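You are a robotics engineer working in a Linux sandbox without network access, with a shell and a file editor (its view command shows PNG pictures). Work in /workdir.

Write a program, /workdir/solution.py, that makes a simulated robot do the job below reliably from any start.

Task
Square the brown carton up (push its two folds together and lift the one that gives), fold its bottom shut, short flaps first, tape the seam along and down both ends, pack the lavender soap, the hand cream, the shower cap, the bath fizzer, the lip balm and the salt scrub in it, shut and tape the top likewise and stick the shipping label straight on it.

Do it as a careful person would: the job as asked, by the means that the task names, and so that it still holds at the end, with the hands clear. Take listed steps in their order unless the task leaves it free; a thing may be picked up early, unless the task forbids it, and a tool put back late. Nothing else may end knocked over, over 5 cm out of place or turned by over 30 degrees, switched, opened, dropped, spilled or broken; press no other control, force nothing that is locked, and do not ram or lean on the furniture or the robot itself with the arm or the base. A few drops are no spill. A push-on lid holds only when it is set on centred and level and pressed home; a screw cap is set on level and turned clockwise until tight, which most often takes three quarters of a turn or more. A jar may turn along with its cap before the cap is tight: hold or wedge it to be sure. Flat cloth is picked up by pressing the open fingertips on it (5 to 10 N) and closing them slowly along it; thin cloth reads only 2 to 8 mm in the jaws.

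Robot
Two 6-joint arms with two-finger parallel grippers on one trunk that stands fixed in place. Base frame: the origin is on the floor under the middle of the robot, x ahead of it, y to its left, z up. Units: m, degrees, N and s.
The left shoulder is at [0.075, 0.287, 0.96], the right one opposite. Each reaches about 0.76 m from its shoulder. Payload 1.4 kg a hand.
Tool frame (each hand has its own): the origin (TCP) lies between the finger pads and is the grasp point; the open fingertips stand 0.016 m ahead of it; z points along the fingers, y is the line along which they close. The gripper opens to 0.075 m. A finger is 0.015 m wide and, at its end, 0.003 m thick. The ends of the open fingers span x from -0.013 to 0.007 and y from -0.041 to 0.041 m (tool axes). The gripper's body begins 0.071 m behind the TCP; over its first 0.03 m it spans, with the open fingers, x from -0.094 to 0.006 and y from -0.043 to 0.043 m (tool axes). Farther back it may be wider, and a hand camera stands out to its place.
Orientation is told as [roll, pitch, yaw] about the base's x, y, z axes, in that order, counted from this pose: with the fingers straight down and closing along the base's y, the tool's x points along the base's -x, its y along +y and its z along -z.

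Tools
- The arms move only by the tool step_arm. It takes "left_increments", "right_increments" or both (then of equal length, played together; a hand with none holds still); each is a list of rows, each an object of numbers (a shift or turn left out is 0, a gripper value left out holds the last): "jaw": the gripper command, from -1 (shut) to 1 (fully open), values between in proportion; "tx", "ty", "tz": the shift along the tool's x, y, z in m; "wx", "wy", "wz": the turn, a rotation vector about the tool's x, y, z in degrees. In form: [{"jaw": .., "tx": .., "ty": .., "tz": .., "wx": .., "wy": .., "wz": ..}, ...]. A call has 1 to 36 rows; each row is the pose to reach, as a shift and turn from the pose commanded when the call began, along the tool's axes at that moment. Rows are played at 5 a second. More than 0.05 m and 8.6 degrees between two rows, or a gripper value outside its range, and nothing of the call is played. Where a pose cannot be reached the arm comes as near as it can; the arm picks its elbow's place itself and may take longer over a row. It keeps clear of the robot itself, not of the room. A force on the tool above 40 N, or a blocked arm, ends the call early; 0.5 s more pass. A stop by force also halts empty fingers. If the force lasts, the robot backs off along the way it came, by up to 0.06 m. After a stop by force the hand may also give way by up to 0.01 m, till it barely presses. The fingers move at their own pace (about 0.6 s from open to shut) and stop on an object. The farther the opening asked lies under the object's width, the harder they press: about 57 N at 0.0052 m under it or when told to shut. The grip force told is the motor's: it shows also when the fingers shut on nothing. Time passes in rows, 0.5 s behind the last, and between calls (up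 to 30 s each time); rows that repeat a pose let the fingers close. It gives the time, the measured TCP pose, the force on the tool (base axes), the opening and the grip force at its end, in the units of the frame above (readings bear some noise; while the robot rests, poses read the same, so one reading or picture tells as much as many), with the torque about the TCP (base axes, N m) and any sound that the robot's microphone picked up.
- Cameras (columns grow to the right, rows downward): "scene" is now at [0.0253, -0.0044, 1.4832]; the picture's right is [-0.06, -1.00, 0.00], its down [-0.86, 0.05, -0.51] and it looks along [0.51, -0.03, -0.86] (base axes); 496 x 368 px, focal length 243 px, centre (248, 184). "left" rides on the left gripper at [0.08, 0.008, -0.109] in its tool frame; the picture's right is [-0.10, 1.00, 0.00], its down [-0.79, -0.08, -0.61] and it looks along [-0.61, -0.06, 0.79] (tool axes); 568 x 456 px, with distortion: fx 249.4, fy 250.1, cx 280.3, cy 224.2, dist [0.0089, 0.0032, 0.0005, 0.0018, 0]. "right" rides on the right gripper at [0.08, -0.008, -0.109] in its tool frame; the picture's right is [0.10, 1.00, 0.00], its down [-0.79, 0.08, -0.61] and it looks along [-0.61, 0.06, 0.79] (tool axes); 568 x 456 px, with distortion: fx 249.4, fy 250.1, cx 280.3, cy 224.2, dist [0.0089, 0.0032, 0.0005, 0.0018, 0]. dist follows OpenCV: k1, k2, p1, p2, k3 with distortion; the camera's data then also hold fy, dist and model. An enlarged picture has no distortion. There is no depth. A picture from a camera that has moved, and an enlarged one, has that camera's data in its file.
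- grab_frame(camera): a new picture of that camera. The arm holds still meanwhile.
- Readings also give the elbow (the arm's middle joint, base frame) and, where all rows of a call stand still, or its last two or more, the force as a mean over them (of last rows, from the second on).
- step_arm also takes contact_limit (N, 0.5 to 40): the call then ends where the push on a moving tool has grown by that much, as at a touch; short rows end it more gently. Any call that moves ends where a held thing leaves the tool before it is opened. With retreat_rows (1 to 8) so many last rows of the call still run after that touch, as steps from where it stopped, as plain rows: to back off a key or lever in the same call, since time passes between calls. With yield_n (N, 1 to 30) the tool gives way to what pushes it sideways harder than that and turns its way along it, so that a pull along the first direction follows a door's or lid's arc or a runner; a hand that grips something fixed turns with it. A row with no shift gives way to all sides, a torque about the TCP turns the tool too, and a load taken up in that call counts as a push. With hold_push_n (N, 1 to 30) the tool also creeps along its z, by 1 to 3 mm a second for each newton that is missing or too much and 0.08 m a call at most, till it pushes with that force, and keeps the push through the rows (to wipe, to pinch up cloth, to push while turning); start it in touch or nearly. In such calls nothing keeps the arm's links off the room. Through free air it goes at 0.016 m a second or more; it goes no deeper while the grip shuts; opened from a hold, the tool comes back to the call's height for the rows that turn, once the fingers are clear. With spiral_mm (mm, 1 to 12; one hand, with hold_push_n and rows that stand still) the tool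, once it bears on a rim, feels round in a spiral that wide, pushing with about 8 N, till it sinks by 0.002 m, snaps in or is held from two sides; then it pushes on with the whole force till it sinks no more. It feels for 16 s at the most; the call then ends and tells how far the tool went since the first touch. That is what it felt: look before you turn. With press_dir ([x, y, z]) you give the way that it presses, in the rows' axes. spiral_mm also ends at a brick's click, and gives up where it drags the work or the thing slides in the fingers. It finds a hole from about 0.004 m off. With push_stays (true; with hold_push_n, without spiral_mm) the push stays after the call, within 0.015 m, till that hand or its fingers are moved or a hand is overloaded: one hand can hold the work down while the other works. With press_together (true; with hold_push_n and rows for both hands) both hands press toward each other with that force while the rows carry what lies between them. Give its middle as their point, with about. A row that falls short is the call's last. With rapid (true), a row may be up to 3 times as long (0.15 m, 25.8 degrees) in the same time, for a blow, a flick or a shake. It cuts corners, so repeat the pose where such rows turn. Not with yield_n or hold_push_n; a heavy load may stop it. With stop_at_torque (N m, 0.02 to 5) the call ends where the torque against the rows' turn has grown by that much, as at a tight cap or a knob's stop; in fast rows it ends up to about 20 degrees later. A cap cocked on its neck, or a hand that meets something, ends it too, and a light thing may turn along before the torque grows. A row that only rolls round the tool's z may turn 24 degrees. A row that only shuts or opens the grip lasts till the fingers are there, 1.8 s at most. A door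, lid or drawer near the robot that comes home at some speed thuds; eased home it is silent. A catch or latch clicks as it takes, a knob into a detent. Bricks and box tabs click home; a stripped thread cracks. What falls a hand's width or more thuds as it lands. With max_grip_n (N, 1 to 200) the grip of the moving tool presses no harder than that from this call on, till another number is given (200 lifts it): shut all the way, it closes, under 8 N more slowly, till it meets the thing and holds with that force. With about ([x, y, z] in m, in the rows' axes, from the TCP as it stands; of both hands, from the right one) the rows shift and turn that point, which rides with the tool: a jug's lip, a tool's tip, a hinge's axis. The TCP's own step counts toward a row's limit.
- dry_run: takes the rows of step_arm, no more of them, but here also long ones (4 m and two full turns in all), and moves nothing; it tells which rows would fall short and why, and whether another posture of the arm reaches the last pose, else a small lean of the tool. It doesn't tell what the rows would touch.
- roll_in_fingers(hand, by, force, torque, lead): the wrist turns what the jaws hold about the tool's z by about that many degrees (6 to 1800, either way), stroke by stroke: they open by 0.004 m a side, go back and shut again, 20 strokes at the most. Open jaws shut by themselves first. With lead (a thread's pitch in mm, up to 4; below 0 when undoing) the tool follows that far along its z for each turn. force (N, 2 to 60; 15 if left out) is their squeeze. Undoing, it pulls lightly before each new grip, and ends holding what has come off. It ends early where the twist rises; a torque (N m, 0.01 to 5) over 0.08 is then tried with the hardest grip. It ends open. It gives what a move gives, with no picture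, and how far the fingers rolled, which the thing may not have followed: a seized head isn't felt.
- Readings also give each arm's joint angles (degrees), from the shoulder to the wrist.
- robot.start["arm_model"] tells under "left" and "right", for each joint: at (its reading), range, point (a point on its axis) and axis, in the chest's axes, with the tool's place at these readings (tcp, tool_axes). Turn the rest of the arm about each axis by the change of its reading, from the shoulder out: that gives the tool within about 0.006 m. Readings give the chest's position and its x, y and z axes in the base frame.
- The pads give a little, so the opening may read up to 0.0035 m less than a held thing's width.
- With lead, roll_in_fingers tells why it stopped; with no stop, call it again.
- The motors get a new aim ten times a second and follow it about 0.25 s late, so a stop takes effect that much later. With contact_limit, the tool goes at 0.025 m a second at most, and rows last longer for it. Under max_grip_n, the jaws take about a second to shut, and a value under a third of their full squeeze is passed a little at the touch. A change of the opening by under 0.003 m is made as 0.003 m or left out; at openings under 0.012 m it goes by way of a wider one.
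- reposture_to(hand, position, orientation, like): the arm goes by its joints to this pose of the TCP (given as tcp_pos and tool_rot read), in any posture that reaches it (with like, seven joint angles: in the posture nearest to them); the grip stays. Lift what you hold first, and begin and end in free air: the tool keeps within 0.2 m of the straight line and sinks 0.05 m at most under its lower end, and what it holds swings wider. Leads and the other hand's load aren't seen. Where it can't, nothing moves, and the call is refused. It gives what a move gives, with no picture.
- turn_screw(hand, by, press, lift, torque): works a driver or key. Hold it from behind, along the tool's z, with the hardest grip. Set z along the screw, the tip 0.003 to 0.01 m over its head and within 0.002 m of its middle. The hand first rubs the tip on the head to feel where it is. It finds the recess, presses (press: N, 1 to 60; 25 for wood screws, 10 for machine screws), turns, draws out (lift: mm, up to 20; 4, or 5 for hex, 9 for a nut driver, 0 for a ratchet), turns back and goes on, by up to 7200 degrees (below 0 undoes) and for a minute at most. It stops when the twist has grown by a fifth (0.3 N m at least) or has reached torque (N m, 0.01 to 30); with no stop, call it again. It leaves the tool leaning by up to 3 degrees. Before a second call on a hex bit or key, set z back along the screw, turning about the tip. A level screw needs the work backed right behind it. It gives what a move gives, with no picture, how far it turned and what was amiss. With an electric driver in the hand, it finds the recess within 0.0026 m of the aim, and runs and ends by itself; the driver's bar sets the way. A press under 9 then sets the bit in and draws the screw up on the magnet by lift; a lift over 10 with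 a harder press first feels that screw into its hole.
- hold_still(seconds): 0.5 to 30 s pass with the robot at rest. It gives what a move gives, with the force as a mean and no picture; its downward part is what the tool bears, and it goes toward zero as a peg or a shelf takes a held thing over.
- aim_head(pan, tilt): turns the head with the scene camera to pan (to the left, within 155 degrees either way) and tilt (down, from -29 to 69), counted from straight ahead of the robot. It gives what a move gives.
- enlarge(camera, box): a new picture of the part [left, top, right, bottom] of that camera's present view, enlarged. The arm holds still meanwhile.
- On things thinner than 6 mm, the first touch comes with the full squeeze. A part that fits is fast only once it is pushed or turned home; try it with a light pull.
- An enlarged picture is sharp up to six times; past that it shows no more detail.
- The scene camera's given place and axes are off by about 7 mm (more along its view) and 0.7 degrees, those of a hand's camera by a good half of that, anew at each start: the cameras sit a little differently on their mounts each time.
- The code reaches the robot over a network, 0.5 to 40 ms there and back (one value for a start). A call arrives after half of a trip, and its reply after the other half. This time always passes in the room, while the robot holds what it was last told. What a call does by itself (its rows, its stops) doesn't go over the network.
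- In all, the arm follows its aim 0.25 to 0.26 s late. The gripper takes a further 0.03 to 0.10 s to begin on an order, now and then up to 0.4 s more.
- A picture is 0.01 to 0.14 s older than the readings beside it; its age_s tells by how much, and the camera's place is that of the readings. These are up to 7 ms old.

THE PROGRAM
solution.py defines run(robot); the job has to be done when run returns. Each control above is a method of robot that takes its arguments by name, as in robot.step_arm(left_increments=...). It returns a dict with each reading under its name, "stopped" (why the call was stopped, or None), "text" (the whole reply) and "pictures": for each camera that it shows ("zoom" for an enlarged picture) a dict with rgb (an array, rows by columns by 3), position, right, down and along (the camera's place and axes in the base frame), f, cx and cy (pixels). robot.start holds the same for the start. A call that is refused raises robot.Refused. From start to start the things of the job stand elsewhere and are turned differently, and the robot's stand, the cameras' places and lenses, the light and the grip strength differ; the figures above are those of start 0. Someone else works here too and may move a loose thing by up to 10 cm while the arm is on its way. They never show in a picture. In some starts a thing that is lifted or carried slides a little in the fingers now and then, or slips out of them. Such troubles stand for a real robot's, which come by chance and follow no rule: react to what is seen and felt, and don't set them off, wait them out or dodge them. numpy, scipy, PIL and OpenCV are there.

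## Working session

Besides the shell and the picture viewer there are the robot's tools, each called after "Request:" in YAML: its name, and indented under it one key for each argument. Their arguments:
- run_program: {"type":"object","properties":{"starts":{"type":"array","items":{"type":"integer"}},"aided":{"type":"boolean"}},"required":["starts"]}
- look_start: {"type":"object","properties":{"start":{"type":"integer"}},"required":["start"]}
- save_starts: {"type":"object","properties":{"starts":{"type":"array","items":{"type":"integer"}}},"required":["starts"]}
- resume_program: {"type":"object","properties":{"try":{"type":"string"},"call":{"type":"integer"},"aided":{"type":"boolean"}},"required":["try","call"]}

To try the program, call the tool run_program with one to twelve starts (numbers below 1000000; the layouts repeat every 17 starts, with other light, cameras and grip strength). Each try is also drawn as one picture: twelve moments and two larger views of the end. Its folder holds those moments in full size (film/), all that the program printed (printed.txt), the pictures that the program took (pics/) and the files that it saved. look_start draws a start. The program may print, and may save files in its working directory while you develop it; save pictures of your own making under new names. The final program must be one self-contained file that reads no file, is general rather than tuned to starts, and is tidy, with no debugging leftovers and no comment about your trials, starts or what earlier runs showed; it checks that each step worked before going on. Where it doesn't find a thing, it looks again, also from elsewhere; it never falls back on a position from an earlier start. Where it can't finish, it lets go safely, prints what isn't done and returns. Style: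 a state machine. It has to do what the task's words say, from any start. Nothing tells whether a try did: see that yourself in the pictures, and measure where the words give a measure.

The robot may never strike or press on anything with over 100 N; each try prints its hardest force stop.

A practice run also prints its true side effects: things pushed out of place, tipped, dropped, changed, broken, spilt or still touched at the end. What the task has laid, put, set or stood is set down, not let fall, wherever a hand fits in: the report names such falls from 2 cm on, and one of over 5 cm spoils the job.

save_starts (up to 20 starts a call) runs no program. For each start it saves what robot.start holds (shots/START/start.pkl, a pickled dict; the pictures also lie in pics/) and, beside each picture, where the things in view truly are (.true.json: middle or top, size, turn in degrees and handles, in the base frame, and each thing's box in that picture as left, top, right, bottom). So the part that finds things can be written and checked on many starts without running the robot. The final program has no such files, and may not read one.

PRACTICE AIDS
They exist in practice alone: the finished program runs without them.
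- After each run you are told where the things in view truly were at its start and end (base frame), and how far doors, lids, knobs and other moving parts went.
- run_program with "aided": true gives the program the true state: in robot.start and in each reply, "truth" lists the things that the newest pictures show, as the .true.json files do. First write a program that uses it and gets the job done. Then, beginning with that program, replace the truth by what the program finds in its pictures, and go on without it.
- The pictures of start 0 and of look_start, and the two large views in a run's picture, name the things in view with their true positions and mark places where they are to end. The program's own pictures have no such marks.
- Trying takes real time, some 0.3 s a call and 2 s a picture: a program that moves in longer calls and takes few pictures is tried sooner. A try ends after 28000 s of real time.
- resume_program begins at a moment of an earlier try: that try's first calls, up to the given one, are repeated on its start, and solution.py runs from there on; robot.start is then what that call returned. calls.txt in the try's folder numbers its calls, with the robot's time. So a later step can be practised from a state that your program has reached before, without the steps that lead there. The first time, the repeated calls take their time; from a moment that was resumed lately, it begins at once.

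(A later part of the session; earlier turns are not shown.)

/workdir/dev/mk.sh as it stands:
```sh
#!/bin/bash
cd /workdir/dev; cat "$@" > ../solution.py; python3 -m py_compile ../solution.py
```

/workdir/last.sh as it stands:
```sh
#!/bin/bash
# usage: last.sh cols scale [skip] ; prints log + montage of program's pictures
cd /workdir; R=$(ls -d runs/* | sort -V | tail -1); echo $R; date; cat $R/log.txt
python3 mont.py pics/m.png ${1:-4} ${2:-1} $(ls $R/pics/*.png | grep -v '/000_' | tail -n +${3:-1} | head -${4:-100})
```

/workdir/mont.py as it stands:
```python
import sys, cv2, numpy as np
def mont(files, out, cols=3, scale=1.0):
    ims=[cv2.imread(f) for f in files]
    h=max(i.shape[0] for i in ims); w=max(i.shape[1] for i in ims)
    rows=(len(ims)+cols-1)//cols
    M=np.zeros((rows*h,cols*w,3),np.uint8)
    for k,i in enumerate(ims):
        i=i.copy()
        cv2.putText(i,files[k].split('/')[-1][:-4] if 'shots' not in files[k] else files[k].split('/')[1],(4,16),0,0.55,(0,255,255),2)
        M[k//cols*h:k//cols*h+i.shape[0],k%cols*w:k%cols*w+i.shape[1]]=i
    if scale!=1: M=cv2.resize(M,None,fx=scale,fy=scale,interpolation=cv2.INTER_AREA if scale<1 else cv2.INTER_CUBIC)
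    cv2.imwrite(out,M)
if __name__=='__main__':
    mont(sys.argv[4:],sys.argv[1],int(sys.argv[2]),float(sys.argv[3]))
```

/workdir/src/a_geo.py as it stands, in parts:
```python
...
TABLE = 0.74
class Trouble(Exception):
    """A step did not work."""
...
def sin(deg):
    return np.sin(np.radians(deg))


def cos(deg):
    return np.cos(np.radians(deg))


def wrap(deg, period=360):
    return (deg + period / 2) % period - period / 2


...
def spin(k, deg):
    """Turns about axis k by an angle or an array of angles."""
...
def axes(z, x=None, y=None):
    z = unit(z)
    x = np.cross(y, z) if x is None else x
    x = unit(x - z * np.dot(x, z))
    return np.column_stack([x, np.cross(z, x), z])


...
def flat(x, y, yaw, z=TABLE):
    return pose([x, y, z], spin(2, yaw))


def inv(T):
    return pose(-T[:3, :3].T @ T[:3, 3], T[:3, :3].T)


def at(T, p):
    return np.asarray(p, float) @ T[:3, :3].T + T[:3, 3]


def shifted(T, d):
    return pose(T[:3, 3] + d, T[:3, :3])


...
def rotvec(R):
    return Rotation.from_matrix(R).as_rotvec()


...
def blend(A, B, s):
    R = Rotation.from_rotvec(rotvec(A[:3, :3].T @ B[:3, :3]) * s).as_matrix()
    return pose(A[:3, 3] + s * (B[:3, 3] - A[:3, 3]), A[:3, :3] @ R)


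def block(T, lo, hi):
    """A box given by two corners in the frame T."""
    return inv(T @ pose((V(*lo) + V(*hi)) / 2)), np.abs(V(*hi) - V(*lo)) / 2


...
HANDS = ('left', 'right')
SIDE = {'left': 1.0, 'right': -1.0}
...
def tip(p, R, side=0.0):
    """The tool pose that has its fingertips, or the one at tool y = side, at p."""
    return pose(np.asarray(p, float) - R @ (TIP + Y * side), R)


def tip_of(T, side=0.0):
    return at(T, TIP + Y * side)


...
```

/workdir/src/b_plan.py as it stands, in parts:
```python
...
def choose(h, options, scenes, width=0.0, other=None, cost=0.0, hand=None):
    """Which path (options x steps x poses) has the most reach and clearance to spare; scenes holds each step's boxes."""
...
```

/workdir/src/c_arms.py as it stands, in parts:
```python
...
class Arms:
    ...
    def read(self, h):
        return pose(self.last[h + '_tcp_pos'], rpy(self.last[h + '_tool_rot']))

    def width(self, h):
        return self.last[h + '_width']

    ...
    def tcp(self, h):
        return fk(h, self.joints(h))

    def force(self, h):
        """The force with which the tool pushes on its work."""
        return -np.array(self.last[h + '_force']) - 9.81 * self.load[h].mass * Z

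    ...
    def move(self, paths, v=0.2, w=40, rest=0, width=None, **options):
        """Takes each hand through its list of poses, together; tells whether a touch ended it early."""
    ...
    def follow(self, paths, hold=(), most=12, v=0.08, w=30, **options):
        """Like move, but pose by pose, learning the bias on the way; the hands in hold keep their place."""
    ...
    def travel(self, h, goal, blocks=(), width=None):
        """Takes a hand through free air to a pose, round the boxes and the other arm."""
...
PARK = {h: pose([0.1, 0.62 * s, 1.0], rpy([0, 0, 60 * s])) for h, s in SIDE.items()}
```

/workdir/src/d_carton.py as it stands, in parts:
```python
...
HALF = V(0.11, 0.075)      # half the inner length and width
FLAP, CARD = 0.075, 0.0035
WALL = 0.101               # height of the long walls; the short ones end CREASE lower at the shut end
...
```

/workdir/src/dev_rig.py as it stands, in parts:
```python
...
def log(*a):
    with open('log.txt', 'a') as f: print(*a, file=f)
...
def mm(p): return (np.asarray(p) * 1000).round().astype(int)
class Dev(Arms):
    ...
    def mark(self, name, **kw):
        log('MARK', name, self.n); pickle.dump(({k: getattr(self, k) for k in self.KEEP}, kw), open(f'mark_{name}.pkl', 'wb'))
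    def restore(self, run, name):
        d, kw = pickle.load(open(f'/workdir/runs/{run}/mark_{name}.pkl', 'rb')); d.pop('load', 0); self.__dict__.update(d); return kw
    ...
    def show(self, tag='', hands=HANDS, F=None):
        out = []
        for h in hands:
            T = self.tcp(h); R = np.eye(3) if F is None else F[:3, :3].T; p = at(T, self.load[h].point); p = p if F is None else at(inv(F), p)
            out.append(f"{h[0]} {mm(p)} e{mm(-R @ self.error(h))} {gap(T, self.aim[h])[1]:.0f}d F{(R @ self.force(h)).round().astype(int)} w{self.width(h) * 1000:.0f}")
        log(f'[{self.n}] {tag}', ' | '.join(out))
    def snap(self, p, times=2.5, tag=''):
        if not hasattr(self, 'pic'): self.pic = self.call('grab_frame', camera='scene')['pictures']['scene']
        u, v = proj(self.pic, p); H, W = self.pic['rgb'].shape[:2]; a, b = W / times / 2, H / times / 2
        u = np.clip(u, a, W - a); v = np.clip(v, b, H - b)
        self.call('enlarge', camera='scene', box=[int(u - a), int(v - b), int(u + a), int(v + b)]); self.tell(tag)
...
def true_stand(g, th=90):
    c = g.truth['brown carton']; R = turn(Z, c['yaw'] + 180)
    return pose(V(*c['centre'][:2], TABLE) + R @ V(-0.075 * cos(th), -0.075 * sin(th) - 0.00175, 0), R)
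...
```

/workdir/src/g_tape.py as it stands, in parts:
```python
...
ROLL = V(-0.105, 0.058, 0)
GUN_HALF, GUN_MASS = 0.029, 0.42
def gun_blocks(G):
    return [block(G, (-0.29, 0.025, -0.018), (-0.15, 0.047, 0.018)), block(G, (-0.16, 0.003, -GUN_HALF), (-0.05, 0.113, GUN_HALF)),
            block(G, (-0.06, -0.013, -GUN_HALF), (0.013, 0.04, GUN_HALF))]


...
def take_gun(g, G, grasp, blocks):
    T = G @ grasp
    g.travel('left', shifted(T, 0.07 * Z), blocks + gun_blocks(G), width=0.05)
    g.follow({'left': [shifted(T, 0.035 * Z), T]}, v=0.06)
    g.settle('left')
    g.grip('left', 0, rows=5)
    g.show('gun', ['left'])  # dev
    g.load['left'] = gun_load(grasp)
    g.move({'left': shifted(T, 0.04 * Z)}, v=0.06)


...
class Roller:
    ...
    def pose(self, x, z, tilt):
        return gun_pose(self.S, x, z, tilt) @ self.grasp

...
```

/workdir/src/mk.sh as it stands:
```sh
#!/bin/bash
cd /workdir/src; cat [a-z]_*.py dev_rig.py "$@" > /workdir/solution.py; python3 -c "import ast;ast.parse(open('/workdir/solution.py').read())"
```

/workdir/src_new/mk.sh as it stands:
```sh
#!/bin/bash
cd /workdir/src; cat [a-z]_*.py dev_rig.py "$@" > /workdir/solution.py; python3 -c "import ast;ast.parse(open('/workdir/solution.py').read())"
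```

Request:
resume_program:
  try: "048_start11"
  call: 233
  aided: true

```text
start 11: the program ran to its end; ended at 370 s after 51 calls; force stops 0; side effects: none; picture: runs/051_start11/film.png
truly, at the start (base frame, m): lavender soap middle [0.336, -0.424, 0.758], turned -1.0 degrees; brown carton inside top [0.382, 0.14, 0.818], turned -79.0 degrees; hand cream middle [0.356, -0.34, 0.759], turned -7.0 degrees; shower cap middle [0.342, -0.254, 0.757], turned -1.0 degrees; bath fizzer middle [0.457, -0.262, 0.762], turned -7.0 degrees; lip balm middle [0.459, -0.347, 0.754], turned -4.0 degrees; salt scrub middle [0.441, -0.428, 0.762], turned -4.0 degrees; shipping label middle [0.589, 0.221, 0.815], turned -99.0 degrees; brown carton front bottom flap middle [0.339, 0.132, 0.742], turned to 0.0 degrees (shut 90.0, open 0.0); brown carton back bottom flap middle [0.367, -0.015, 0.751], turned to 0.0 degrees (shut 90.0, open 0.0); brown carton left bottom flap middle [0.336, 0.167, 0.748], turned to 0.0 degrees (shut 90.0, open 0.0); brown carton right bottom flap middle [0.377, -0.049, 0.744], turned to -0.0 degrees (shut 90.0, open 0.0); gift tray middle [0.391, -0.342, 0.745], turned -4.0 degrees; brown carton back wall middle [0.454, 0.001, 0.751], turned to 178.0 degrees (shut 90.0, open 0.0); brown carton left wall middle [0.419, 0.183, 0.748], turned to 2.0 degrees (shut 90.0, open 0.0); brown carton right wall middle [0.461, -0.034, 0.744], turned to 2.0 degrees (shut 90.0, open 0.0)
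truly, at the end (base frame, m): brown carton middle [0.34, 0.075, 0.866], turned -142.0 degrees; lavender soap middle [0.336, -0.424, 0.758], turned -1.0 degrees; brown carton inside top [0.387, 0.015, 0.911], turned -142.0 degrees; hand cream middle [0.356, -0.34, 0.759], turned -7.0 degrees; shower cap middle [0.342, -0.254, 0.757], turned -1.0 degrees; bath fizzer middle [0.457, -0.262, 0.762], turned -7.0 degrees; lip balm middle [0.459, -0.347, 0.754], turned -4.0 degrees; salt scrub middle [0.441, -0.428, 0.762], turned -4.0 degrees; shipping label middle [0.589, 0.221, 0.815], turned -99.0 degrees; red tape gun middle [0.399, 0.488, 0.769], turned -55.0 degrees; label feeder middle [0.615, 0.217, 0.777], turned -99.0 degrees; brown carton front top flap middle [0.341, 0.075, 0.778], turned to 1.3 degrees (shut 90.0, open 0.0); brown carton left wall middle [0.473, 0.081, 0.866], turned to 87.8 degrees (shut 90.0, open 0.0)
truly, parts that move: brown carton front bottom flap turns from 90 (shut) to 0 (open) degrees: 0 at the start, 0 to 90.3 on the way, 90.3 at the end; brown carton back bottom flap turns from 90 (shut) to 0 (open) degrees: 0 at the start, 0 to 90.3 on the way, 90.3 at the end; brown carton left bottom flap turns from 90 (shut) to 0 (open) degrees: 0 at the start, 0 to 90 on the way, 90 at the end; brown carton right bottom flap turns from 90 (shut) to 0 (open) degrees: -0 at the start, -0 to 90 on the way, 90 at the end; brown carton back wall turns from 90 (shut) to 0 (open) degrees: 178 at the start, 92.2 to 178 on the way, 92.2 at the end; brown carton left wall turns from 90 (shut) to 0 (open) degrees: 2 at the start, 2 to 87.8 on the way, 87.8 at the end; brown carton right wall turns from 90 (shut) to 0 (open) degrees: 2 at the start,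 2 to 2 on the way, 2 at the end; brown carton front top flap turns from 90 (shut) to 0 (open) degrees: 3.1 at the start, 1.3 to 3.1 on the way, 1.3 at the end
```

```bash
cd /workdir; ./last.sh 3 1 2 | cut -c1-150
```

```text
runs/051_start11
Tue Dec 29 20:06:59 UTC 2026
[239] [-0.126  0.116  0.   ] l [-133   -1  115] e[-7 -1 -1] 2d F[6 1 0] w22 | r [ 25   7 182] e[-1  3 -4] 1d F[  0   0 -14] w65
[240] [-0.126  0.116  0.   ] l [-133    1  115] e[-7  1 -1] 1d F[ 2  0 -1] w22 | r [ 25   7 182] e[-1  3 -4] 1d F[  0   0 -15] w65
[241] [-0.126  0.136  0.   ] l [-133   -3  138] e[ 0 -3  2] 1d F[3 0 1] w22 | r [ 25   7 182] e[-1  3 -4] 1d F[  0   0 -14] w65
   call 242 | heard: rip
[242] [-0.126  0.156  0.   ] l [-132   -1  157] e[ 0 -1  1] 1d F[5 1 3] w22 | r [ 25   7 182] e[-1  3 -4] 1d F[  0   0 -15] w65
[243] [-0.126  0.17   0.   ] l [-131   -2  171] e[ 1 -2  1] 0d F[ 2 -1  1] w22 | r [ 25   7 182] e[-1  3 -4] 1d F[  0  -1 -14] w65
[244] ('hover', (-0.108, 0.1935, 0)) l [-114   -1  192] e[ 1 -1 -2] 0d F[0 0 2] w22 | r [ 25   7 182] e[-1  3 -4] 1d F[  0   0 -15] w65
[245] [-0.105  0.192  0.   ] l [-112    2  186] e[ 0  2 -5] 1d F[ 0  0 -5] w22 | r [ 25   7 182] e[-1  3 -4] 1d F[  1   0 -14] w65
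[246] [-0.105  0.192  0.   ] l [-112    1  187] e[ 0  1 -5] 0d F[ 2  1 -2] w22 | r [ 25   7 182] e[-1  3 -4] 1d F[ -1   0 -14] w65
   call 247 | heard: rip
[247] [-0.088  0.192  0.   ] l [-93  -2 188] e[ 2 -2  1] 1d F[ 2 -1 -5] w22 | r [ 25   7 182] e[-2  3 -4] 1d F[  0   0 -14] w65
[248] [-0.07   0.192  0.   ] l [-77  -1 187] e[ 0 -1  1] 1d F[ 1  2 -6] w22 | r [ 25   7 182] e[-2  3 -4] 1d F[  0  -1 -14] w65
[249] [-0.07   0.192  0.   ] l [-77   0 188] e[0 0 1] 0d F[ 0  3 -6] w22 | r [ 25   7 182] e[-2  3 -4] 1d F[  0   0 -15] w65
   choose right 2070 room 34 clear 15 apart 9000
   call 255 | heard: rip
[255] [-0.04   0.192  8.   ] l [-43   2 187] e[5 2 0] 1d F[ 2 -4 -6] w22 | r [ 11 -55 183] e[ 1  3 -1] 1d F[  0   0 -15] w0
   call 256 | heard: rip
[256] [-0.01   0.192 19.   ] l [-16   1 186] e[ 2  1 -1] 0d F[ 1  0 -3] w22 | r [ 11 -55 184] e[1 3 0] 1d F[ -1   0 -15] w0
   call 257 | heard: rip
[257] [ 0.02   0.192 30.   ] l [ 10   2 186] e[-3  2 -1] 1d F[ 1  0 -7] w22 | r [ 11 -55 183] e[ 1  3 -1] 1d F[ -1   1 -13] w0
   call 258 | heard: rip
[258] [ 0.05   0.192 42.   ] l [ 36   2 184] e[-7  2 -2] 2d F[ 4 -3 -6] w22 | r [ 11 -55 183] e[ 1  3 -1] 1d F[  0   0 -15] w0
   call 259 | heard: rip
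[259] [ 0.075  0.192 52.   ] l [ 66   2 185] e[-2  2 -2] 1d F[ 3 -2 -6] w22 | r [ 11 -55 184] e[1 3 0] 1d F[ -1   0 -16] w0
   call 260 | heard: rip
[260] [ 0.098  0.192 62.   ] l [ 91   0 185] e[ 0  0 -2] 0d F[ 3 -2 -6] w22 | r [ 11 -55 184] e[1 3 0] 1d F[ -1   0 -15] w0
[261] [ 0.106  0.192 62.   ] l [ 99  -1 184] e[ 0 -1 -3] 0d F[ 4 -2 -3] w22 | r [ 11 -55 184] e[1 3 0] 1d F[ -1  -1 -15] w0
[262] ('hover', (np.float64(0.1275), 0.16599999999999998, 62)) l [122   0 161] e[ 2  0 -1] 0d F[ 2 -1 -1] w22 | r [ 11 -55 184] e[1 3 0] 1d F[ -1   0 
[263] [ 0.126  0.164 62.   ] l [114   2 161] e[-4  2  1] 2d F[-3  1 -1] w22 | r [ 11 -55 184] e[1 3 0] 1d F[  0   1 -14] w0
[264] [ 0.126  0.164 62.   ] l [113   1 159] e[-5  1 -1] 1d F[-6  1  1] w22 | r [ 11 -55 184] e[1 3 0] 1d F[ -1   0 -14] w0
   call 265 | heard: rip
[265] [ 0.126  0.141 62.   ] l [114   0 133] e[ 0  0 -3] 1d F[-3 -1 -2] w22 | r [ 11 -55 184] e[1 3 0] 1d F[  0   1 -13] w0
[266] [ 0.126  0.121 62.   ] l [113   0 117] e[0 0 1] 0d F[-4 -1 -1] w22 | r [ 11 -55 184] e[1 3 0] 1d F[  0   0 -14] w0
[267] [ 0.126  0.104 62.   ] l [113   1 101] e[0 1 1] 0d F[-1 -1 -1] w22 | r [ 11 -55 184] e[1 3 0] 1d F[  0   0 -13] w0
[268] [ 0.126  0.104 62.   ] l [113  -1  99] e[-1 -1  0] 0d F[-3  0  0] w22 | r [ 11 -55 184] e[1 3 0] 1d F[  1   0 -14] w0
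[269] [ 0.128  0.104 50.   ] l [107   3 100] e[-9  3  1] 2d F[-7  2  1] w22 | r [ 11 -55 184] e[1 3 0] 1d F[  0   0 -15] w0
[270] [ 0.13   0.102 40.   ] l [110   2  99] e[-9  2  2] 1d F[-9  3  0] w22 | r [ 11 -55 184] e[1 3 0] 1d F[  0   0 -14] w0
[271] [ 0.134  0.1   33.   ] l [123  -5 102] e[ 1 -5  7] 2d F[-5  0 -1] w22 | r [ 11 -55 184] e[1 3 0] 1d F[ -1   0 -14] w0
   call 272 | heard: snap
[272] ('hover', (np.float64(0.1655), 0.22599999999999998, 35)) l [157  -1 217] e[ 3 -1 -4] 0d F[-2  1  0] w22 | r [ 11 -55 183] e[ 1  3 -1] 1d F[  0  
       [340  75 866]y-142t90 bB=90 bw=92 fB=90 fT=1 lB=90 red tape gun [ 560  131 1110] y-142 t91 z[ 947 1272]
       [340  75 866]y-142t90 bB=90 bw=92 fB=90 lB=90 lw=88 red tape gun [ 560  131 1111] y-142 t91 z[ 948 1273]
       [340  75 866]y-142t90 fT=1 lw=88 red tape gun [399 488 769] y-55 t0 z[740 798]
MARK taped 284
```

View /workdir/pics/m.png

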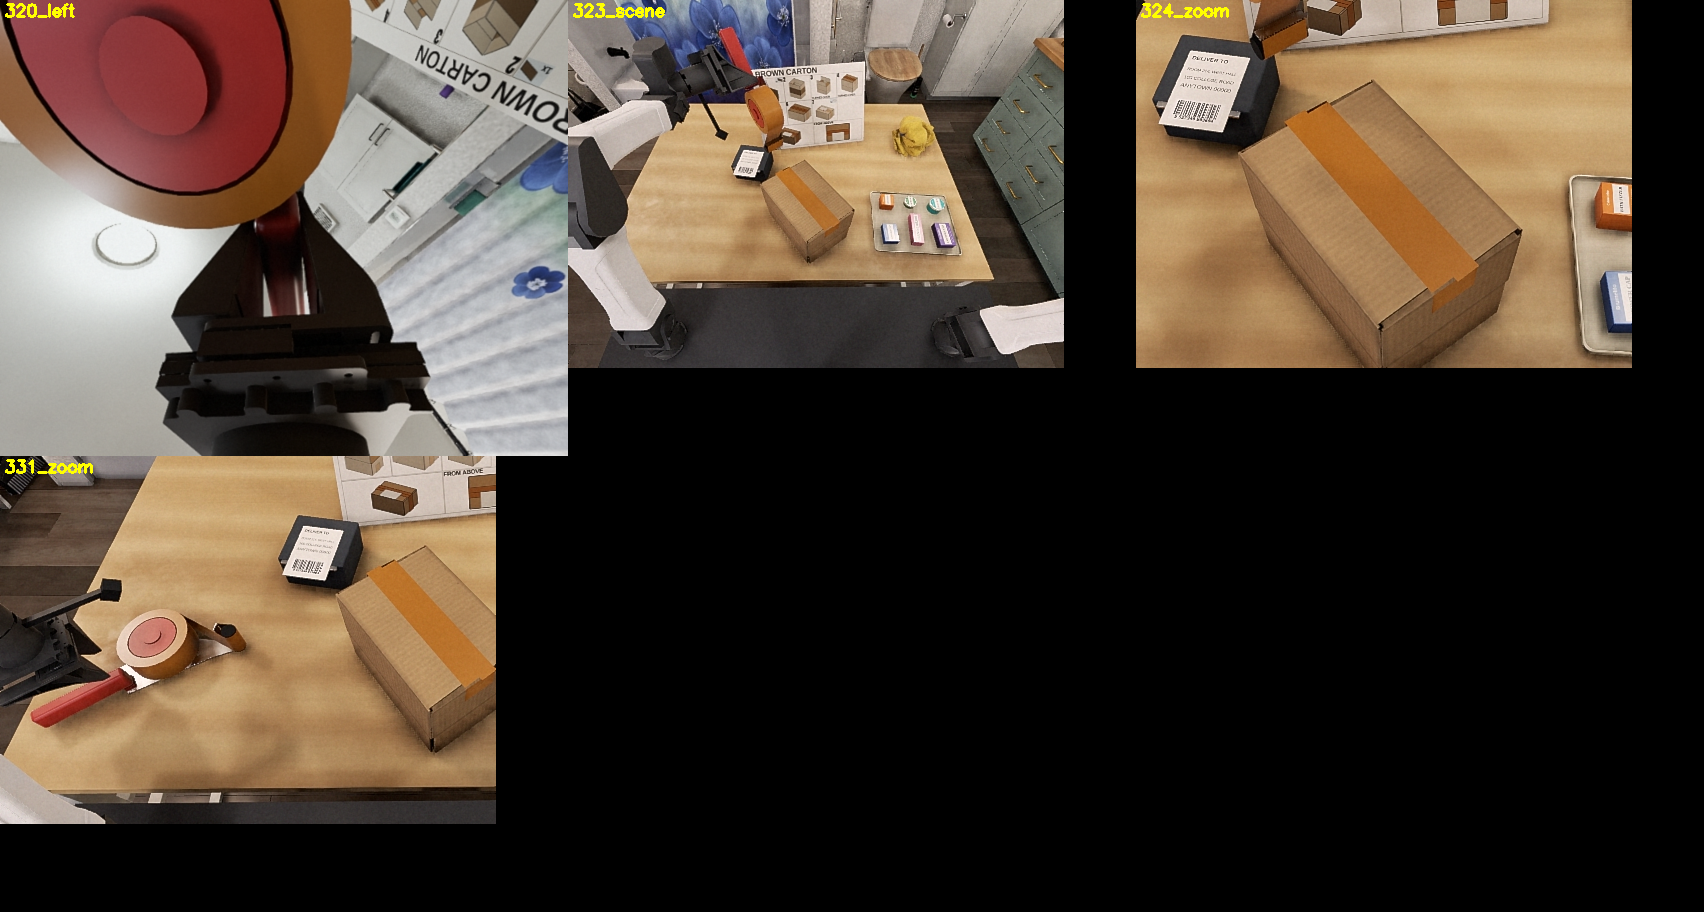

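```bash
cd /workdir/src; cat > h_flip.py <<'E'


def body_frame(S, pitch):
    """The middle of the walls of a carton with a shut bottom: it stands on its open flaps at pitch 0 and upright at 180."""
    corners = np.array([[x, 0, z] for x in (-HALF[0] - CARD, HALF[0] + CARD) for z in (-WALL / 2 - FLAP, WALL / 2 + CARD)])
    return S @ pose(-Z * (corners @ spin(1, pitch).T)[:, 2].min(), spin(1, pitch))


def body_block(B):
    return block(B, (-0.114, -0.079, -0.126), (0.114, 0.079, 0.054))


def clasp(B, h, way, lean, camera, off=0.0):
    """A tool with its open fingertips on a long wall, leaning along it; the camera is toward the wall (1) or away (-1)."""
    inward, along = -SIDE[h] * Y, spin(1, -way) @ -Z
    R = axes(inward * cos(lean) + along * sin(lean), x=camera * (inward * sin(lean) - along * cos(lean)))
    return B @ tip(-inward * (HALF[1] + CARD + off), R) @ pose(-0.007 * camera * X)


def quarter_turn(g, start, goal, pitch, blocks):
    """Both hands take the carton by its long walls, tip it back by a quarter turn and set it down."""
    shares = np.linspace(0, 1, 7)
    way = [body_frame(blend(start, goal, s), pitch + 90 * s) for s in shares]
    way = [way[0], *(shifted(B, 0.025 * Z) for B in way), way[-1]]
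    shares, grips = np.r_[0, shares, 1], {}
    keys = [(pitch + along, a, b, camera) for along in range(10, 101, 10) for camera, leans in ((1, (15, 30, 45, 60)), (-1, (10, 20, 30)))
            for a in leans for b in leans]
    for h in HANDS:
        options = [[clasp(B, h, along, a + (b - a) * s, camera) for B, s in zip(way, shares)] for along, a, b, camera in keys]
        grips[h] = options[choose(h, options, [blocks + [body_block(B)] for B in way], 0.06)]

    def outside(h, k, off):
        return shifted(grips[h][k], way[k][:3, 1] * SIDE[h] * off)

    for h in HANDS:
        g.travel(h, outside(h, 0, 0.035), blocks + [body_block(way[0])], width=0.06)
    g.follow({h: [outside(h, 0, 0.015), outside(h, 0, 0.004)] for h in HANDS}, v=0.05)
    for deeper in (0.0, 0.004, 0.008, 0.012, 0.016):
        for h in HANDS:
            g.push[h] = -SIDE[h] * 9 * way[0][:3, 1]
        g.move({h: outside(h, 0, -deeper) for h in HANDS}, v=0.03, rest=2)
        g.show('clasp', F=way[0])  # dev
        if (g.force('right') - g.force('left')) @ way[0][:3, 1] / 2 > 6.5:
            break
    else:
        raise Trouble('the carton is not between the hands')
    for k in range(1, len(way)):
        for h in HANDS:
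            g.push[h] = -SIDE[h] * 9 * way[k][:3, 1]
        g.move({h: outside(h, k, -deeper) for h in HANDS}, v=0.04 if k == len(way) - 1 else 0.1, w=30)
        g.show(k, F=way[k])  # dev
        if k in (1, 4, 8): g.snap(way[k][:3, 3], 2)  # dev
    for h in HANDS:
        g.push[h] = np.zeros(3)
    g.move({h: [outside(h, -1, 0.005), outside(h, -1, 0.04)] for h in HANDS}, v=0.05)
E
cat >> dev_rig.py <<'E'
def true_upright(g):
    t = g.truth['brown carton inside']; return flat(*t['top'][:2], wrap(t['yaw'] - 30, 180) + 30)
FEEDER11 = [block(flat(.615, .217, -9), (-.085, -.06, 0), (.08, .06, .08)), block(flat(.391, -.342, -4), (-.11, -.135, 0), (.11, .135, .04))]
G11 = flat(0.42, 0.46, -55, TABLE + GUN_HALF) @ pose(-ROLL)
E
cat > x1.py <<'E'
def trial(g):
    g.restore('051_start11','taped'); S=true_stand(g,90); blocks=FEEDER11+gun_blocks(G11)
    M=flat(.39,0,15); U=flat(.40,0,15)
    quarter_turn(g,S,M,0,blocks); g.snap(at(M,Z*.1),2); g.mark('side')
    quarter_turn(g,M,U,90,blocks); g.snap(at(M,Z*.1),2)
    for h in HANDS: g.travel(h,PARK[h],blocks+[body_block(body_frame(U,180))])
    g.snap(at(M,Z*.1),3); g.mark('up')
E
./mk.sh x1.py
```

```text
(no output)
```

Request:
resume_program:
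  try: "051_start11"
  call: 284
  aided: true

```text
start 11: the program ran to its end; ended at 395 s after 15 calls; force stops 1, the hardest at 52 N; side effects: pc carton back is still touched; pc carton front bottom is still touched; picture: runs/052_start11/film.png
truly, at the start (base frame, m): lavender soap middle [0.336, -0.424, 0.758], turned -1.0 degrees; brown carton inside top [0.382, 0.14, 0.818], turned -79.0 degrees; hand cream middle [0.356, -0.34, 0.759], turned -7.0 degrees; shower cap middle [0.342, -0.254, 0.757], turned -1.0 degrees; bath fizzer middle [0.457, -0.262, 0.762], turned -7.0 degrees; lip balm middle [0.459, -0.347, 0.754], turned -4.0 degrees; salt scrub middle [0.441, -0.428, 0.762], turned -4.0 degrees; shipping label middle [0.589, 0.221, 0.815], turned -99.0 degrees; brown carton front bottom flap middle [0.339, 0.132, 0.742], turned to 0.0 degrees (shut 90.0, open 0.0); brown carton back bottom flap middle [0.367, -0.015, 0.751], turned to 0.0 degrees (shut 90.0, open 0.0); brown carton left bottom flap middle [0.336, 0.167, 0.748], turned to 0.0 degrees (shut 90.0, open 0.0); brown carton right bottom flap middle [0.377, -0.049, 0.744], turned to -0.0 degrees (shut 90.0, open 0.0); gift tray middle [0.391, -0.342, 0.745], turned -4.0 degrees; brown carton back wall middle [0.454, 0.001, 0.751], turned to 178.0 degrees (shut 90.0, open 0.0); brown carton left wall middle [0.419, 0.183, 0.748], turned to 2.0 degrees (shut 90.0, open 0.0); brown carton right wall middle [0.461, -0.034, 0.744], turned to 2.0 degrees (shut 90.0, open 0.0)
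truly, at the end (base frame, m): brown carton middle [0.373, 0.075, 0.866], turned -156.0 degrees; lavender soap middle [0.336, -0.424, 0.758], turned -1.0 degrees; brown carton inside top [0.404, 0.005, 0.911], turned -156.0 degrees; hand cream middle [0.356, -0.34, 0.759], turned -7.0 degrees; shower cap middle [0.342, -0.254, 0.757], turned -1.0 degrees; bath fizzer middle [0.457, -0.262, 0.762], turned -7.0 degrees; lip balm middle [0.459, -0.347, 0.754], turned -4.0 degrees; salt scrub middle [0.441, -0.428, 0.762], turned -4.0 degrees; shipping label middle [0.589, 0.221, 0.815], turned -99.0 degrees; brown carton front bottom flap middle [0.389, 0.04, 0.917], turned to 90.3 degrees (shut 90.0, open 0.0); brown carton back bottom flap middle [0.415, -0.033, 0.917], turned to 90.3 degrees (shut 90.0, open 0.0); brown carton back wall middle [0.431, -0.068, 0.866], turned to 92.2 degrees (shut 90.0, open 0.0); brown carton left bottom flap middle [0.469, 0.035, 0.913], turned to 90.0 degrees (shut 90.0, open 0.0); brown carton right bottom flap middle [0.335, -0.028, 0.913], turned to 90.0 degrees (shut 90.0, open 0.0); brown carton back top flap middle [0.431, -0.068, 0.778], turned to 0.3 degrees (shut 90.0, open 0.0); brown carton left wall middle [0.504, 0.049, 0.866], turned to 87.8 degrees (shut 90.0, open 0.0)
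truly, parts that move: brown carton front bottom flap turns from 90 (shut) to 0 (open) degrees: 0 at the start, 0 to 90.3 on the way, 90.3 at the end; brown carton back bottom flap turns from 90 (shut) to 0 (open) degrees: 0 at the start, 0 to 90.3 on the way, 90.3 at the end; brown carton left bottom flap turns from 90 (shut) to 0 (open) degrees: 0 at the start, 0 to 90 on the way, 90 at the end; brown carton right bottom flap turns from 90 (shut) to 0 (open) degrees: -0 at the start, -0 to 90 on the way, 90 at the end; brown carton back wall turns from 90 (shut) to 0 (open) degrees: 178 at the start, 92.2 to 178 on the way, 92.2 at the end; brown carton left wall turns from 90 (shut) to 0 (open) degrees: 2 at the start, 2 to 87.8 on the way, 87.8 at the end; brown carton right wall turns from 90 (shut) to 0 (open) degrees: 2 at the start, 2 to 87.8 on the way, 87.8 at the end; brown carton front top flap turns from 90 (shut) to 0 (open) degrees: 3.1 at the start, 0.8 to 3.1 on the way, 0.8 at the end
```

```bash
cd /workdir; ./last.sh 4 0.8 2 | cut -c1-170
```

```text
runs/052_start11
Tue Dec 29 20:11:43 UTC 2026
   choose left 72 room 11 clear 12 apart 9000
   choose right 184 room 15 clear 17 apart 9000
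[289] clasp l [ 5 82 -5] e[2 0 0] 1d F[  0 -10  -1] w60 | r [  5 -84   2] e[1 0 2] 1d F[-1  9 -1] w60
[290] 1 l [ 3 79 -2] e[ 0 -3  3] 1d F[ 1 -6  2] w60 | r [  7 -84  -2] e[ 2 -1 -2] 1d F[-2  8  3] w60
       [339  61 882]y-138t96 bB=90 bw=92 fB=90 fT=1 lB=90 lw=88 rB=90
[293] 2 l [ 2 77  2] e[-1 -4  8] 2d F[ 0 -7  1] w60 | r [ 10 -85  -6] e[ 5 -1 -5] 2d F[-1  6  3] w60
[294] 3 l [ 1 76  2] e[-2 -5  8] 2d F[ 0 -7  1] w60 | r [ 11 -84  -6] e[ 5 -1 -5] 2d F[-2  7  2] w60
[295] 4 l [ 0 74  6] e[-3 -7 12] 4d F[ 1 -1  1] w60 | r [ -1 -75   2] e[-6  7  3] 2d F[ 3 -2  2] w60
       [367  84 866]y-154t90 bB=90 bw=92 fB=90 lB=90 lw=88 rB=90 rw=88
[297] 5 l [-10  72   9] e[-13  -8  15] 7d F[ 7 -3 -1] w60 | r [ -3 -75   4] e[-9  8  5] 3d F[ 2 -1  2] w60
[298] 6 l [-30  73   8] e[-34  -7  14] 15d F[ 21 -10  -3] w59 | r [-13 -78  14] e[-19   4  15] 6d F[ 5  6 -3] w59
   call 299 | stopped in row 3 (left hand): the force on the tool passed its limit at 52 N (the readings are from after the stop); the commanded pose is now the measured 
TROUBLE stopped in row 3 (left hand): the force on the tool passed its limit at 52 N (the readings are from after the stop); the commanded pose is now the measured one
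[299]  l [367  72 941] e[0 0 0] 0d F[ 1 -1 -7] w59 | r [426 -71 919] e[0 0 0] 0d F[-5  1  0] w60
```

View /workdir/pics/m.png

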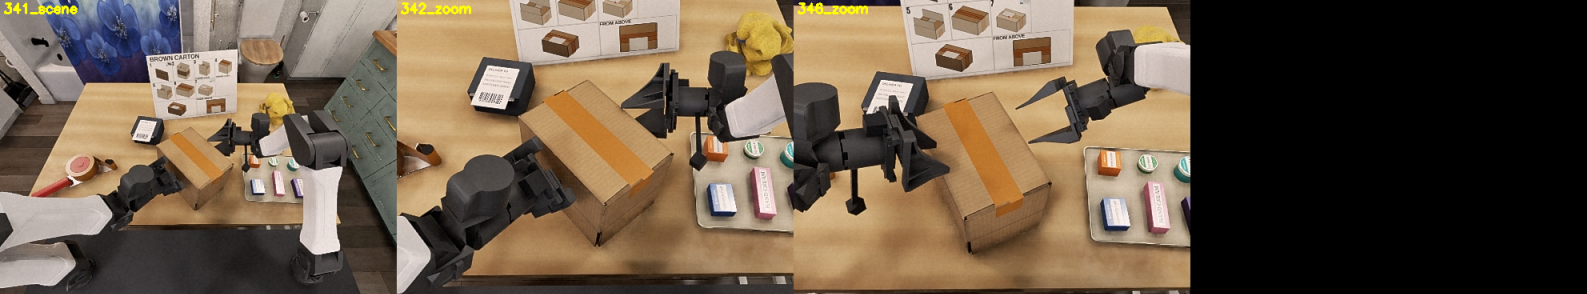

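```bash
cd /workdir; tail -16 runs/052_start11/calls.txt | cut -c1-200; ls runs/052_start11/film; cd src; python3 - <<'E'
keys = [(0 + along, a, b, camera) for along in range(10, 101, 10) for camera, leans in ((1, (15, 30, 45, 60)), (-1, (10, 20, 30)))
            for a in leans for b in leans]
print(keys[72],keys[184])
E
```

```text
284 370.1 s enlarge
285 377.2 s step_arm
286 382.5 s step_arm
287 383.7 s step_arm
288 384.7 s step_arm
289 386.8 s step_arm
290 387.8 s step_arm
291 387.8 s grab_frame
292 387.8 s enlarge
293 388.9 s step_arm
294 390.1 s step_arm
295 391.2 s step_arm
296 391.2 s enlarge
297 392.4 s step_arm
298 393.5 s step_arm
299 394.6 s step_arm
00_306s.png
01_323s.png
02_323s.png
03_341s.png
04_341s.png
05_363s.png
06_363s.png
07_383s.png
08_383s.png
09_388s.png
10_388s.png
11_395s.png
(30, 30, 10, -1) (80, 45, 30, 1)
```

```bash
cd /workdir/src; cat >> dev_rig.py <<'E'
PARTS = {'': (0, .0768, 0), 'back wall': (0, -.0768, 0), 'left wall': (.1118, 0, 0), 'right wall': (-.1118, 0, 0), 'front bottom flap': (0, .0375, .0523), 'back bottom flap': (0, -.0375, .0523),
         'left bottom flap': (.0725, 0, .0455), 'right bottom flap': (-.0725, 0, .0455), 'inside': (0, 0, .0445)}
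def true_body(g):
    A, B = [], []
    for t in g.fresh:
        n = t['name'][13:]
        if t['name'].startswith('brown carton') and n in PARTS: A.append(PARTS[n]); B.append(t.get('centre', t.get('top')))
    A, B = np.array(A), np.array(B); R = Rotation.align_vectors(B - B.mean(0), A - A.mean(0))[0].as_matrix()
    return pose(B.mean(0) - R @ A.mean(0), R)
def in_hand(g, B):
    g.snap(B[:3, 3], 2); T = true_body(g); D = inv(B) @ T
    log('      carton off', mm(D[:3, 3]), np.degrees(rotvec(D[:3, :3])).round(), 'tips', *[mm(at(inv(T), tip_of(g.tcp(h), s * g.width(h) / 2))) for h in HANDS for s in (-1, 1)])
E
python3 - <<'E'
s=open('h_flip.py').read()
s=s.replace("        if k in (1, 4, 8): g.snap(way[k][:3, 3], 2)  # dev\n","        in_hand(g, way[k])  # dev\n")
s=s.replace("* 9 *","* SQUEEZE *").replace("> 6.5","> 0.7 * SQUEEZE").replace("0.06)","0.05)").replace("width=0.06","width=0.05")
s=s.replace("def body_frame","SQUEEZE = 14\n\n\ndef body_frame")
s=s.replace("tip(-inward * (HALF[1] + CARD + off), R)","tip(-inward * (HALF[1] + CARD + off) - 0.01 * Z, R)")
s=s.replace("        g.show(k, F=way[k])  # dev\n","        g.show(k, F=way[k])  # dev\n        if (g.force('right') - g.force('left')) @ way[k][:3, 1] / 2 < 0.3 * SQUEEZE:\n            raise Trouble('the carton has slipped')\n")
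open('h_flip.py','w').write(s)
E
./mk.sh x1.py
```

```text
(no output)
```

Request:
resume_program:
  try: "051_start11"
  call: 284
  aided: true

```text
start 11: the program ran to its end; ended at 431 s after 50 calls; force stops 0; side effects: none; picture: runs/053_start11/film.png
truly, at the start (base frame, m): lavender soap middle [0.336, -0.424, 0.758], turned -1.0 degrees; brown carton inside top [0.382, 0.14, 0.818], turned -79.0 degrees; hand cream middle [0.356, -0.34, 0.759], turned -7.0 degrees; shower cap middle [0.342, -0.254, 0.757], turned -1.0 degrees; bath fizzer middle [0.457, -0.262, 0.762], turned -7.0 degrees; lip balm middle [0.459, -0.347, 0.754], turned -4.0 degrees; salt scrub middle [0.441, -0.428, 0.762], turned -4.0 degrees; shipping label middle [0.589, 0.221, 0.815], turned -99.0 degrees; brown carton front bottom flap middle [0.339, 0.132, 0.742], turned to 0.0 degrees (shut 90.0, open 0.0); brown carton back bottom flap middle [0.367, -0.015, 0.751], turned to 0.0 degrees (shut 90.0, open 0.0); brown carton left bottom flap middle [0.336, 0.167, 0.748], turned to 0.0 degrees (shut 90.0, open 0.0); brown carton right bottom flap middle [0.377, -0.049, 0.744], turned to -0.0 degrees (shut 90.0, open 0.0); gift tray middle [0.391, -0.342, 0.745], turned -4.0 degrees; brown carton back wall middle [0.454, 0.001, 0.751], turned to 178.0 degrees (shut 90.0, open 0.0); brown carton left wall middle [0.419, 0.183, 0.748], turned to 2.0 degrees (shut 90.0, open 0.0); brown carton right wall middle [0.461, -0.034, 0.744], turned to 2.0 degrees (shut 90.0, open 0.0)
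truly, at the end (base frame, m): brown carton middle [0.398, 0.073, 0.854], turned -77.0 degrees; lavender soap middle [0.336, -0.424, 0.758], turned -1.0 degrees; hand cream middle [0.356, -0.34, 0.759], turned -7.0 degrees; shower cap middle [0.342, -0.254, 0.757], turned -1.0 degrees; bath fizzer middle [0.457, -0.262, 0.762], turned -7.0 degrees; lip balm middle [0.459, -0.347, 0.754], turned -4.0 degrees; salt scrub middle [0.441, -0.428, 0.762], turned -4.0 degrees; shipping label middle [0.589, 0.221, 0.815], turned -99.0 degrees; red tape gun middle [0.399, 0.488, 0.769], turned -55.0 degrees
truly, parts that move: brown carton front bottom flap turns from 90 (shut) to 0 (open) degrees: 0 at the start, 0 to 90.3 on the way, 90.2 at the end; brown carton back bottom flap turns from 90 (shut) to 0 (open) degrees: 0 at the start, 0 to 90.3 on the way, 90.2 at the end; brown carton left bottom flap turns from 90 (shut) to 0 (open) degrees: 0 at the start, 0 to 90 on the way, 89.9 at the end; brown carton right bottom flap turns from 90 (shut) to 0 (open) degrees: -0 at the start, -0 to 90 on the way, 89.9 at the end; brown carton back wall turns from 90 (shut) to 0 (open) degrees: 178 at the start, 92.1 to 178 on the way, 92.1 at the end; brown carton left wall turns from 90 (shut) to 0 (open) degrees: 2 at the start, 2 to 87.9 on the way, 87.9 at the end; brown carton right wall turns from 90 (shut) to 0 (open) degrees: 2 at the start, 2 to 87.9 on the way, 87.9 at the end; brown carton front top flap turns from 90 (shut) to 0 (open) degrees: 1.3 at the start, -2.6 to 1.3 on the way, -0.2 at the end
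```

```bash
cd /workdir; ./last.sh 4 0.8 2 | grep -v 'y-.*t.* [a-z][BTw]=' | cut -c1-170
```

```text
runs/053_start11
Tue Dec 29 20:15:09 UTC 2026
   choose left 72 room 10 clear 12 apart 9000
   choose right 184 room 15 clear 17 apart 9000
[289] clasp l [  5  83 -17] e[ 2  1 -1] 1d F[  0 -15   1] w50 | r [  6 -83 -10] e[1 0 1] 1d F[ 0 13  0] w50
[290] 1 l [  5  82 -17] e[ 2  0 -2] 1d F[ -1 -12   3] w50 | r [  7 -84 -13] e[ 2 -1 -2] 1d F[-2 14  3] w50
      carton off [-3 -8 -2] [-0. -0. -1.] tips [-15  90 -27] [28 91 -2] [  7 -76 -35] [ 16 -76  14]
[293] 2 l [  5  82 -13] e[2 0 2] 1d F[  0 -11  -2] w50 | r [  9 -84 -15] e[ 4 -1 -4] 1d F[-3 13  2] w50
      carton off [-2 -8 -3] [-1.  1. -1.] tips [-16  90 -22] [26 91  4] [  9 -75 -37] [ 16 -75  13]
[295] 3 l [-2 74 -2] e[-6 -8 13] 4d F[  3 -12   0] w50 | r [ 12 -84 -19] e[ 7 -1 -8] 3d F[-3 11  2] w50
      carton off [ -2  -2 -60] [ 12. -30.   1.] tips [ 1 85 32] [51 85 33] [ 19 -79  26] [ 51 -68  63]
[297] 4 l [-1 76 -4] e[-4 -5 12] 4d F[  3 -12   0] w50 | r [ 10 -82 -16] e[ 5  0 -5] 3d F[1 8 4] w50
      carton off [ 18   3 -59] [ 13. -45.  -0.] tips [-5 83 42] [44 84 31] [ 11 -80  38] [ 52 -68  66]
[299] 5 l [ 0 78 -8] e[-3 -2  8] 3d F[ 1 -9  1] w50 | r [  9 -81 -14] e[ 3  2 -3] 2d F[1 6 4] w50
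      carton off [ 26   4 -52] [ 11. -59.  -1.] tips [-7 83 44] [38 83 21] [ 10 -80  38] [ 56 -70  55]
[301] 6 l [  2  80 -12] e[-1  0  3] 3d F[  3 -11   1] w50 | r [ -4 -78  -5] e[-9  4  6] 4d F[ 3 10  0] w50
      carton off [ 30   0 -39] [  5. -75.  -3.] tips [-7 82 47] [30 82 14] [  5 -77  40] [ 54 -73  47]
[303] 7 l [ -5  80 -12] e[-8  0  4] 4d F[  7 -12   0] w50 | r [  1 -80  -7] e[-5  2  4] 2d F[ 0 12  0] w50
      carton off [  9  -4 -30] [ -1. -90.  -2.] tips [ 3 83 38] [30 83 -3] [ -1 -77  10] [ 48 -76   2]
[305] 8 l [-5 79 -9] e[-9 -1  7] 4d F[  7 -10  -1] w50 | r [  3 -81  -9] e[-3  1  2] 1d F[1 9 3] w50
      carton off [-15  -3 -30] [ -0. -90.  -2.] tips [ 6 82 13] [ 33  83 -28] [ -2 -77 -15] [ 47 -76 -24]
MARK side 308
   choose left 69 room 12 clear 9 apart 9000
   choose right 156 room 14 clear 13 apart 9000
[313] clasp l [ 2 79 -7] e[-4 -2  0] 1d F[ -2 -15   1] w50 | r [  4 -82  -4] e[2 0 1] 0d F[ 0 14  0] w50
[314] 1 l [ 5 79 -6] e[-1 -2  1] 1d F[ -3 -13   0] w50 | r [  5 -82  -3] e[3 0 1] 1d F[-4 12 -2] w50
      carton off [-10  -4 -30] [  1. -90.  -1.] tips [  0  84 -28] [43 84 -3] [ 19 -77 -39] [ 37 -77   8]
[316] 2 l [ 7 81 -4] e[1 0 3] 1d F[ -3 -11   1] w50 | r [  6 -81  -4] e[4 1 1] 1d F[-2 11 -1] w50
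      carton off [-10  -5 -27] [  1. -89.   0.] tips [  1  85 -30] [44 86 -4] [ 16 -77 -38] [ 33 -76  10]
[318] 3 l [ 4 80 -3] e[-1  0  3] 1d F[ -2 -13   2] w50 | r [  5 -81  -4] e[3 1 1] 0d F[-2 11 -2] w50
      carton off [ -7  -5 -25] [  1. -90.   1.] tips [  0  84 -26] [43 85  0] [ 13 -77 -34] [ 30 -76  13]
[320] 4 l [ 4 80 -3] e[-2 -1  3] 1d F[ -2 -13   2] w50 | r [  3 -82  -4] e[1 1 1] 1d F[-2 11  2] w50
      carton off [ -9  -5 -27] [  1. -90.   1.] tips [  2  84 -27] [44 85 -1] [ 14 -77 -35] [ 31 -76  13]
[322] 5 l [ 4 79 -3] e[-2 -1  4] 2d F[ -2 -11   3] w50 | r [  2 -82  -4] e[0 1 0] 1d F[ 0 11  1] w50
      carton off [-11  -5 -28] [  1. -90.   0.] tips [  3  83 -30] [46 84 -4] [ 16 -78 -36] [ 33 -76  12]
[324] 6 l [ 5 79 -4] e[-1 -1  3] 1d F[ -1 -12   2] w50 | r [  2 -82  -4] e[0 1 1] 1d F[-4 11  1] w50
      carton off [-12  -5 -30] [  1. -90.   2.] tips [  7  82 -32] [49 83 -7] [ 17 -79 -36] [ 34 -78  11]
[326] 7 l [ 2 78 -6] e[-4 -2  1] 1d F[ -1 -11   1] w50 | r [  1 -83  -4] e[-1  1  1] 1d F[-6 11  0] w50
      carton off [-15  -5 -35] [  0. -90.   2.] tips [  9  82 -32] [52 82 -7] [ 22 -79 -39] [ 39 -78   9]
[328] 8 l [  4  78 -16] e[ -2  -1 -10] 4d F[  0 -14  10] w49 | r [  3 -83  -4] e[1 1 2] 1d F[ 0 11  1] w50
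      carton off [-15  -5 -59] [  1. -90.   2.] tips [ 23  83 -35] [65 82 -8] [ 46 -79 -38] [ 64 -78   9]
       [398  73 854]y-77t92 red tape gun [399 488 769] y-55 t0 z[740 798]
MARK up 334
```

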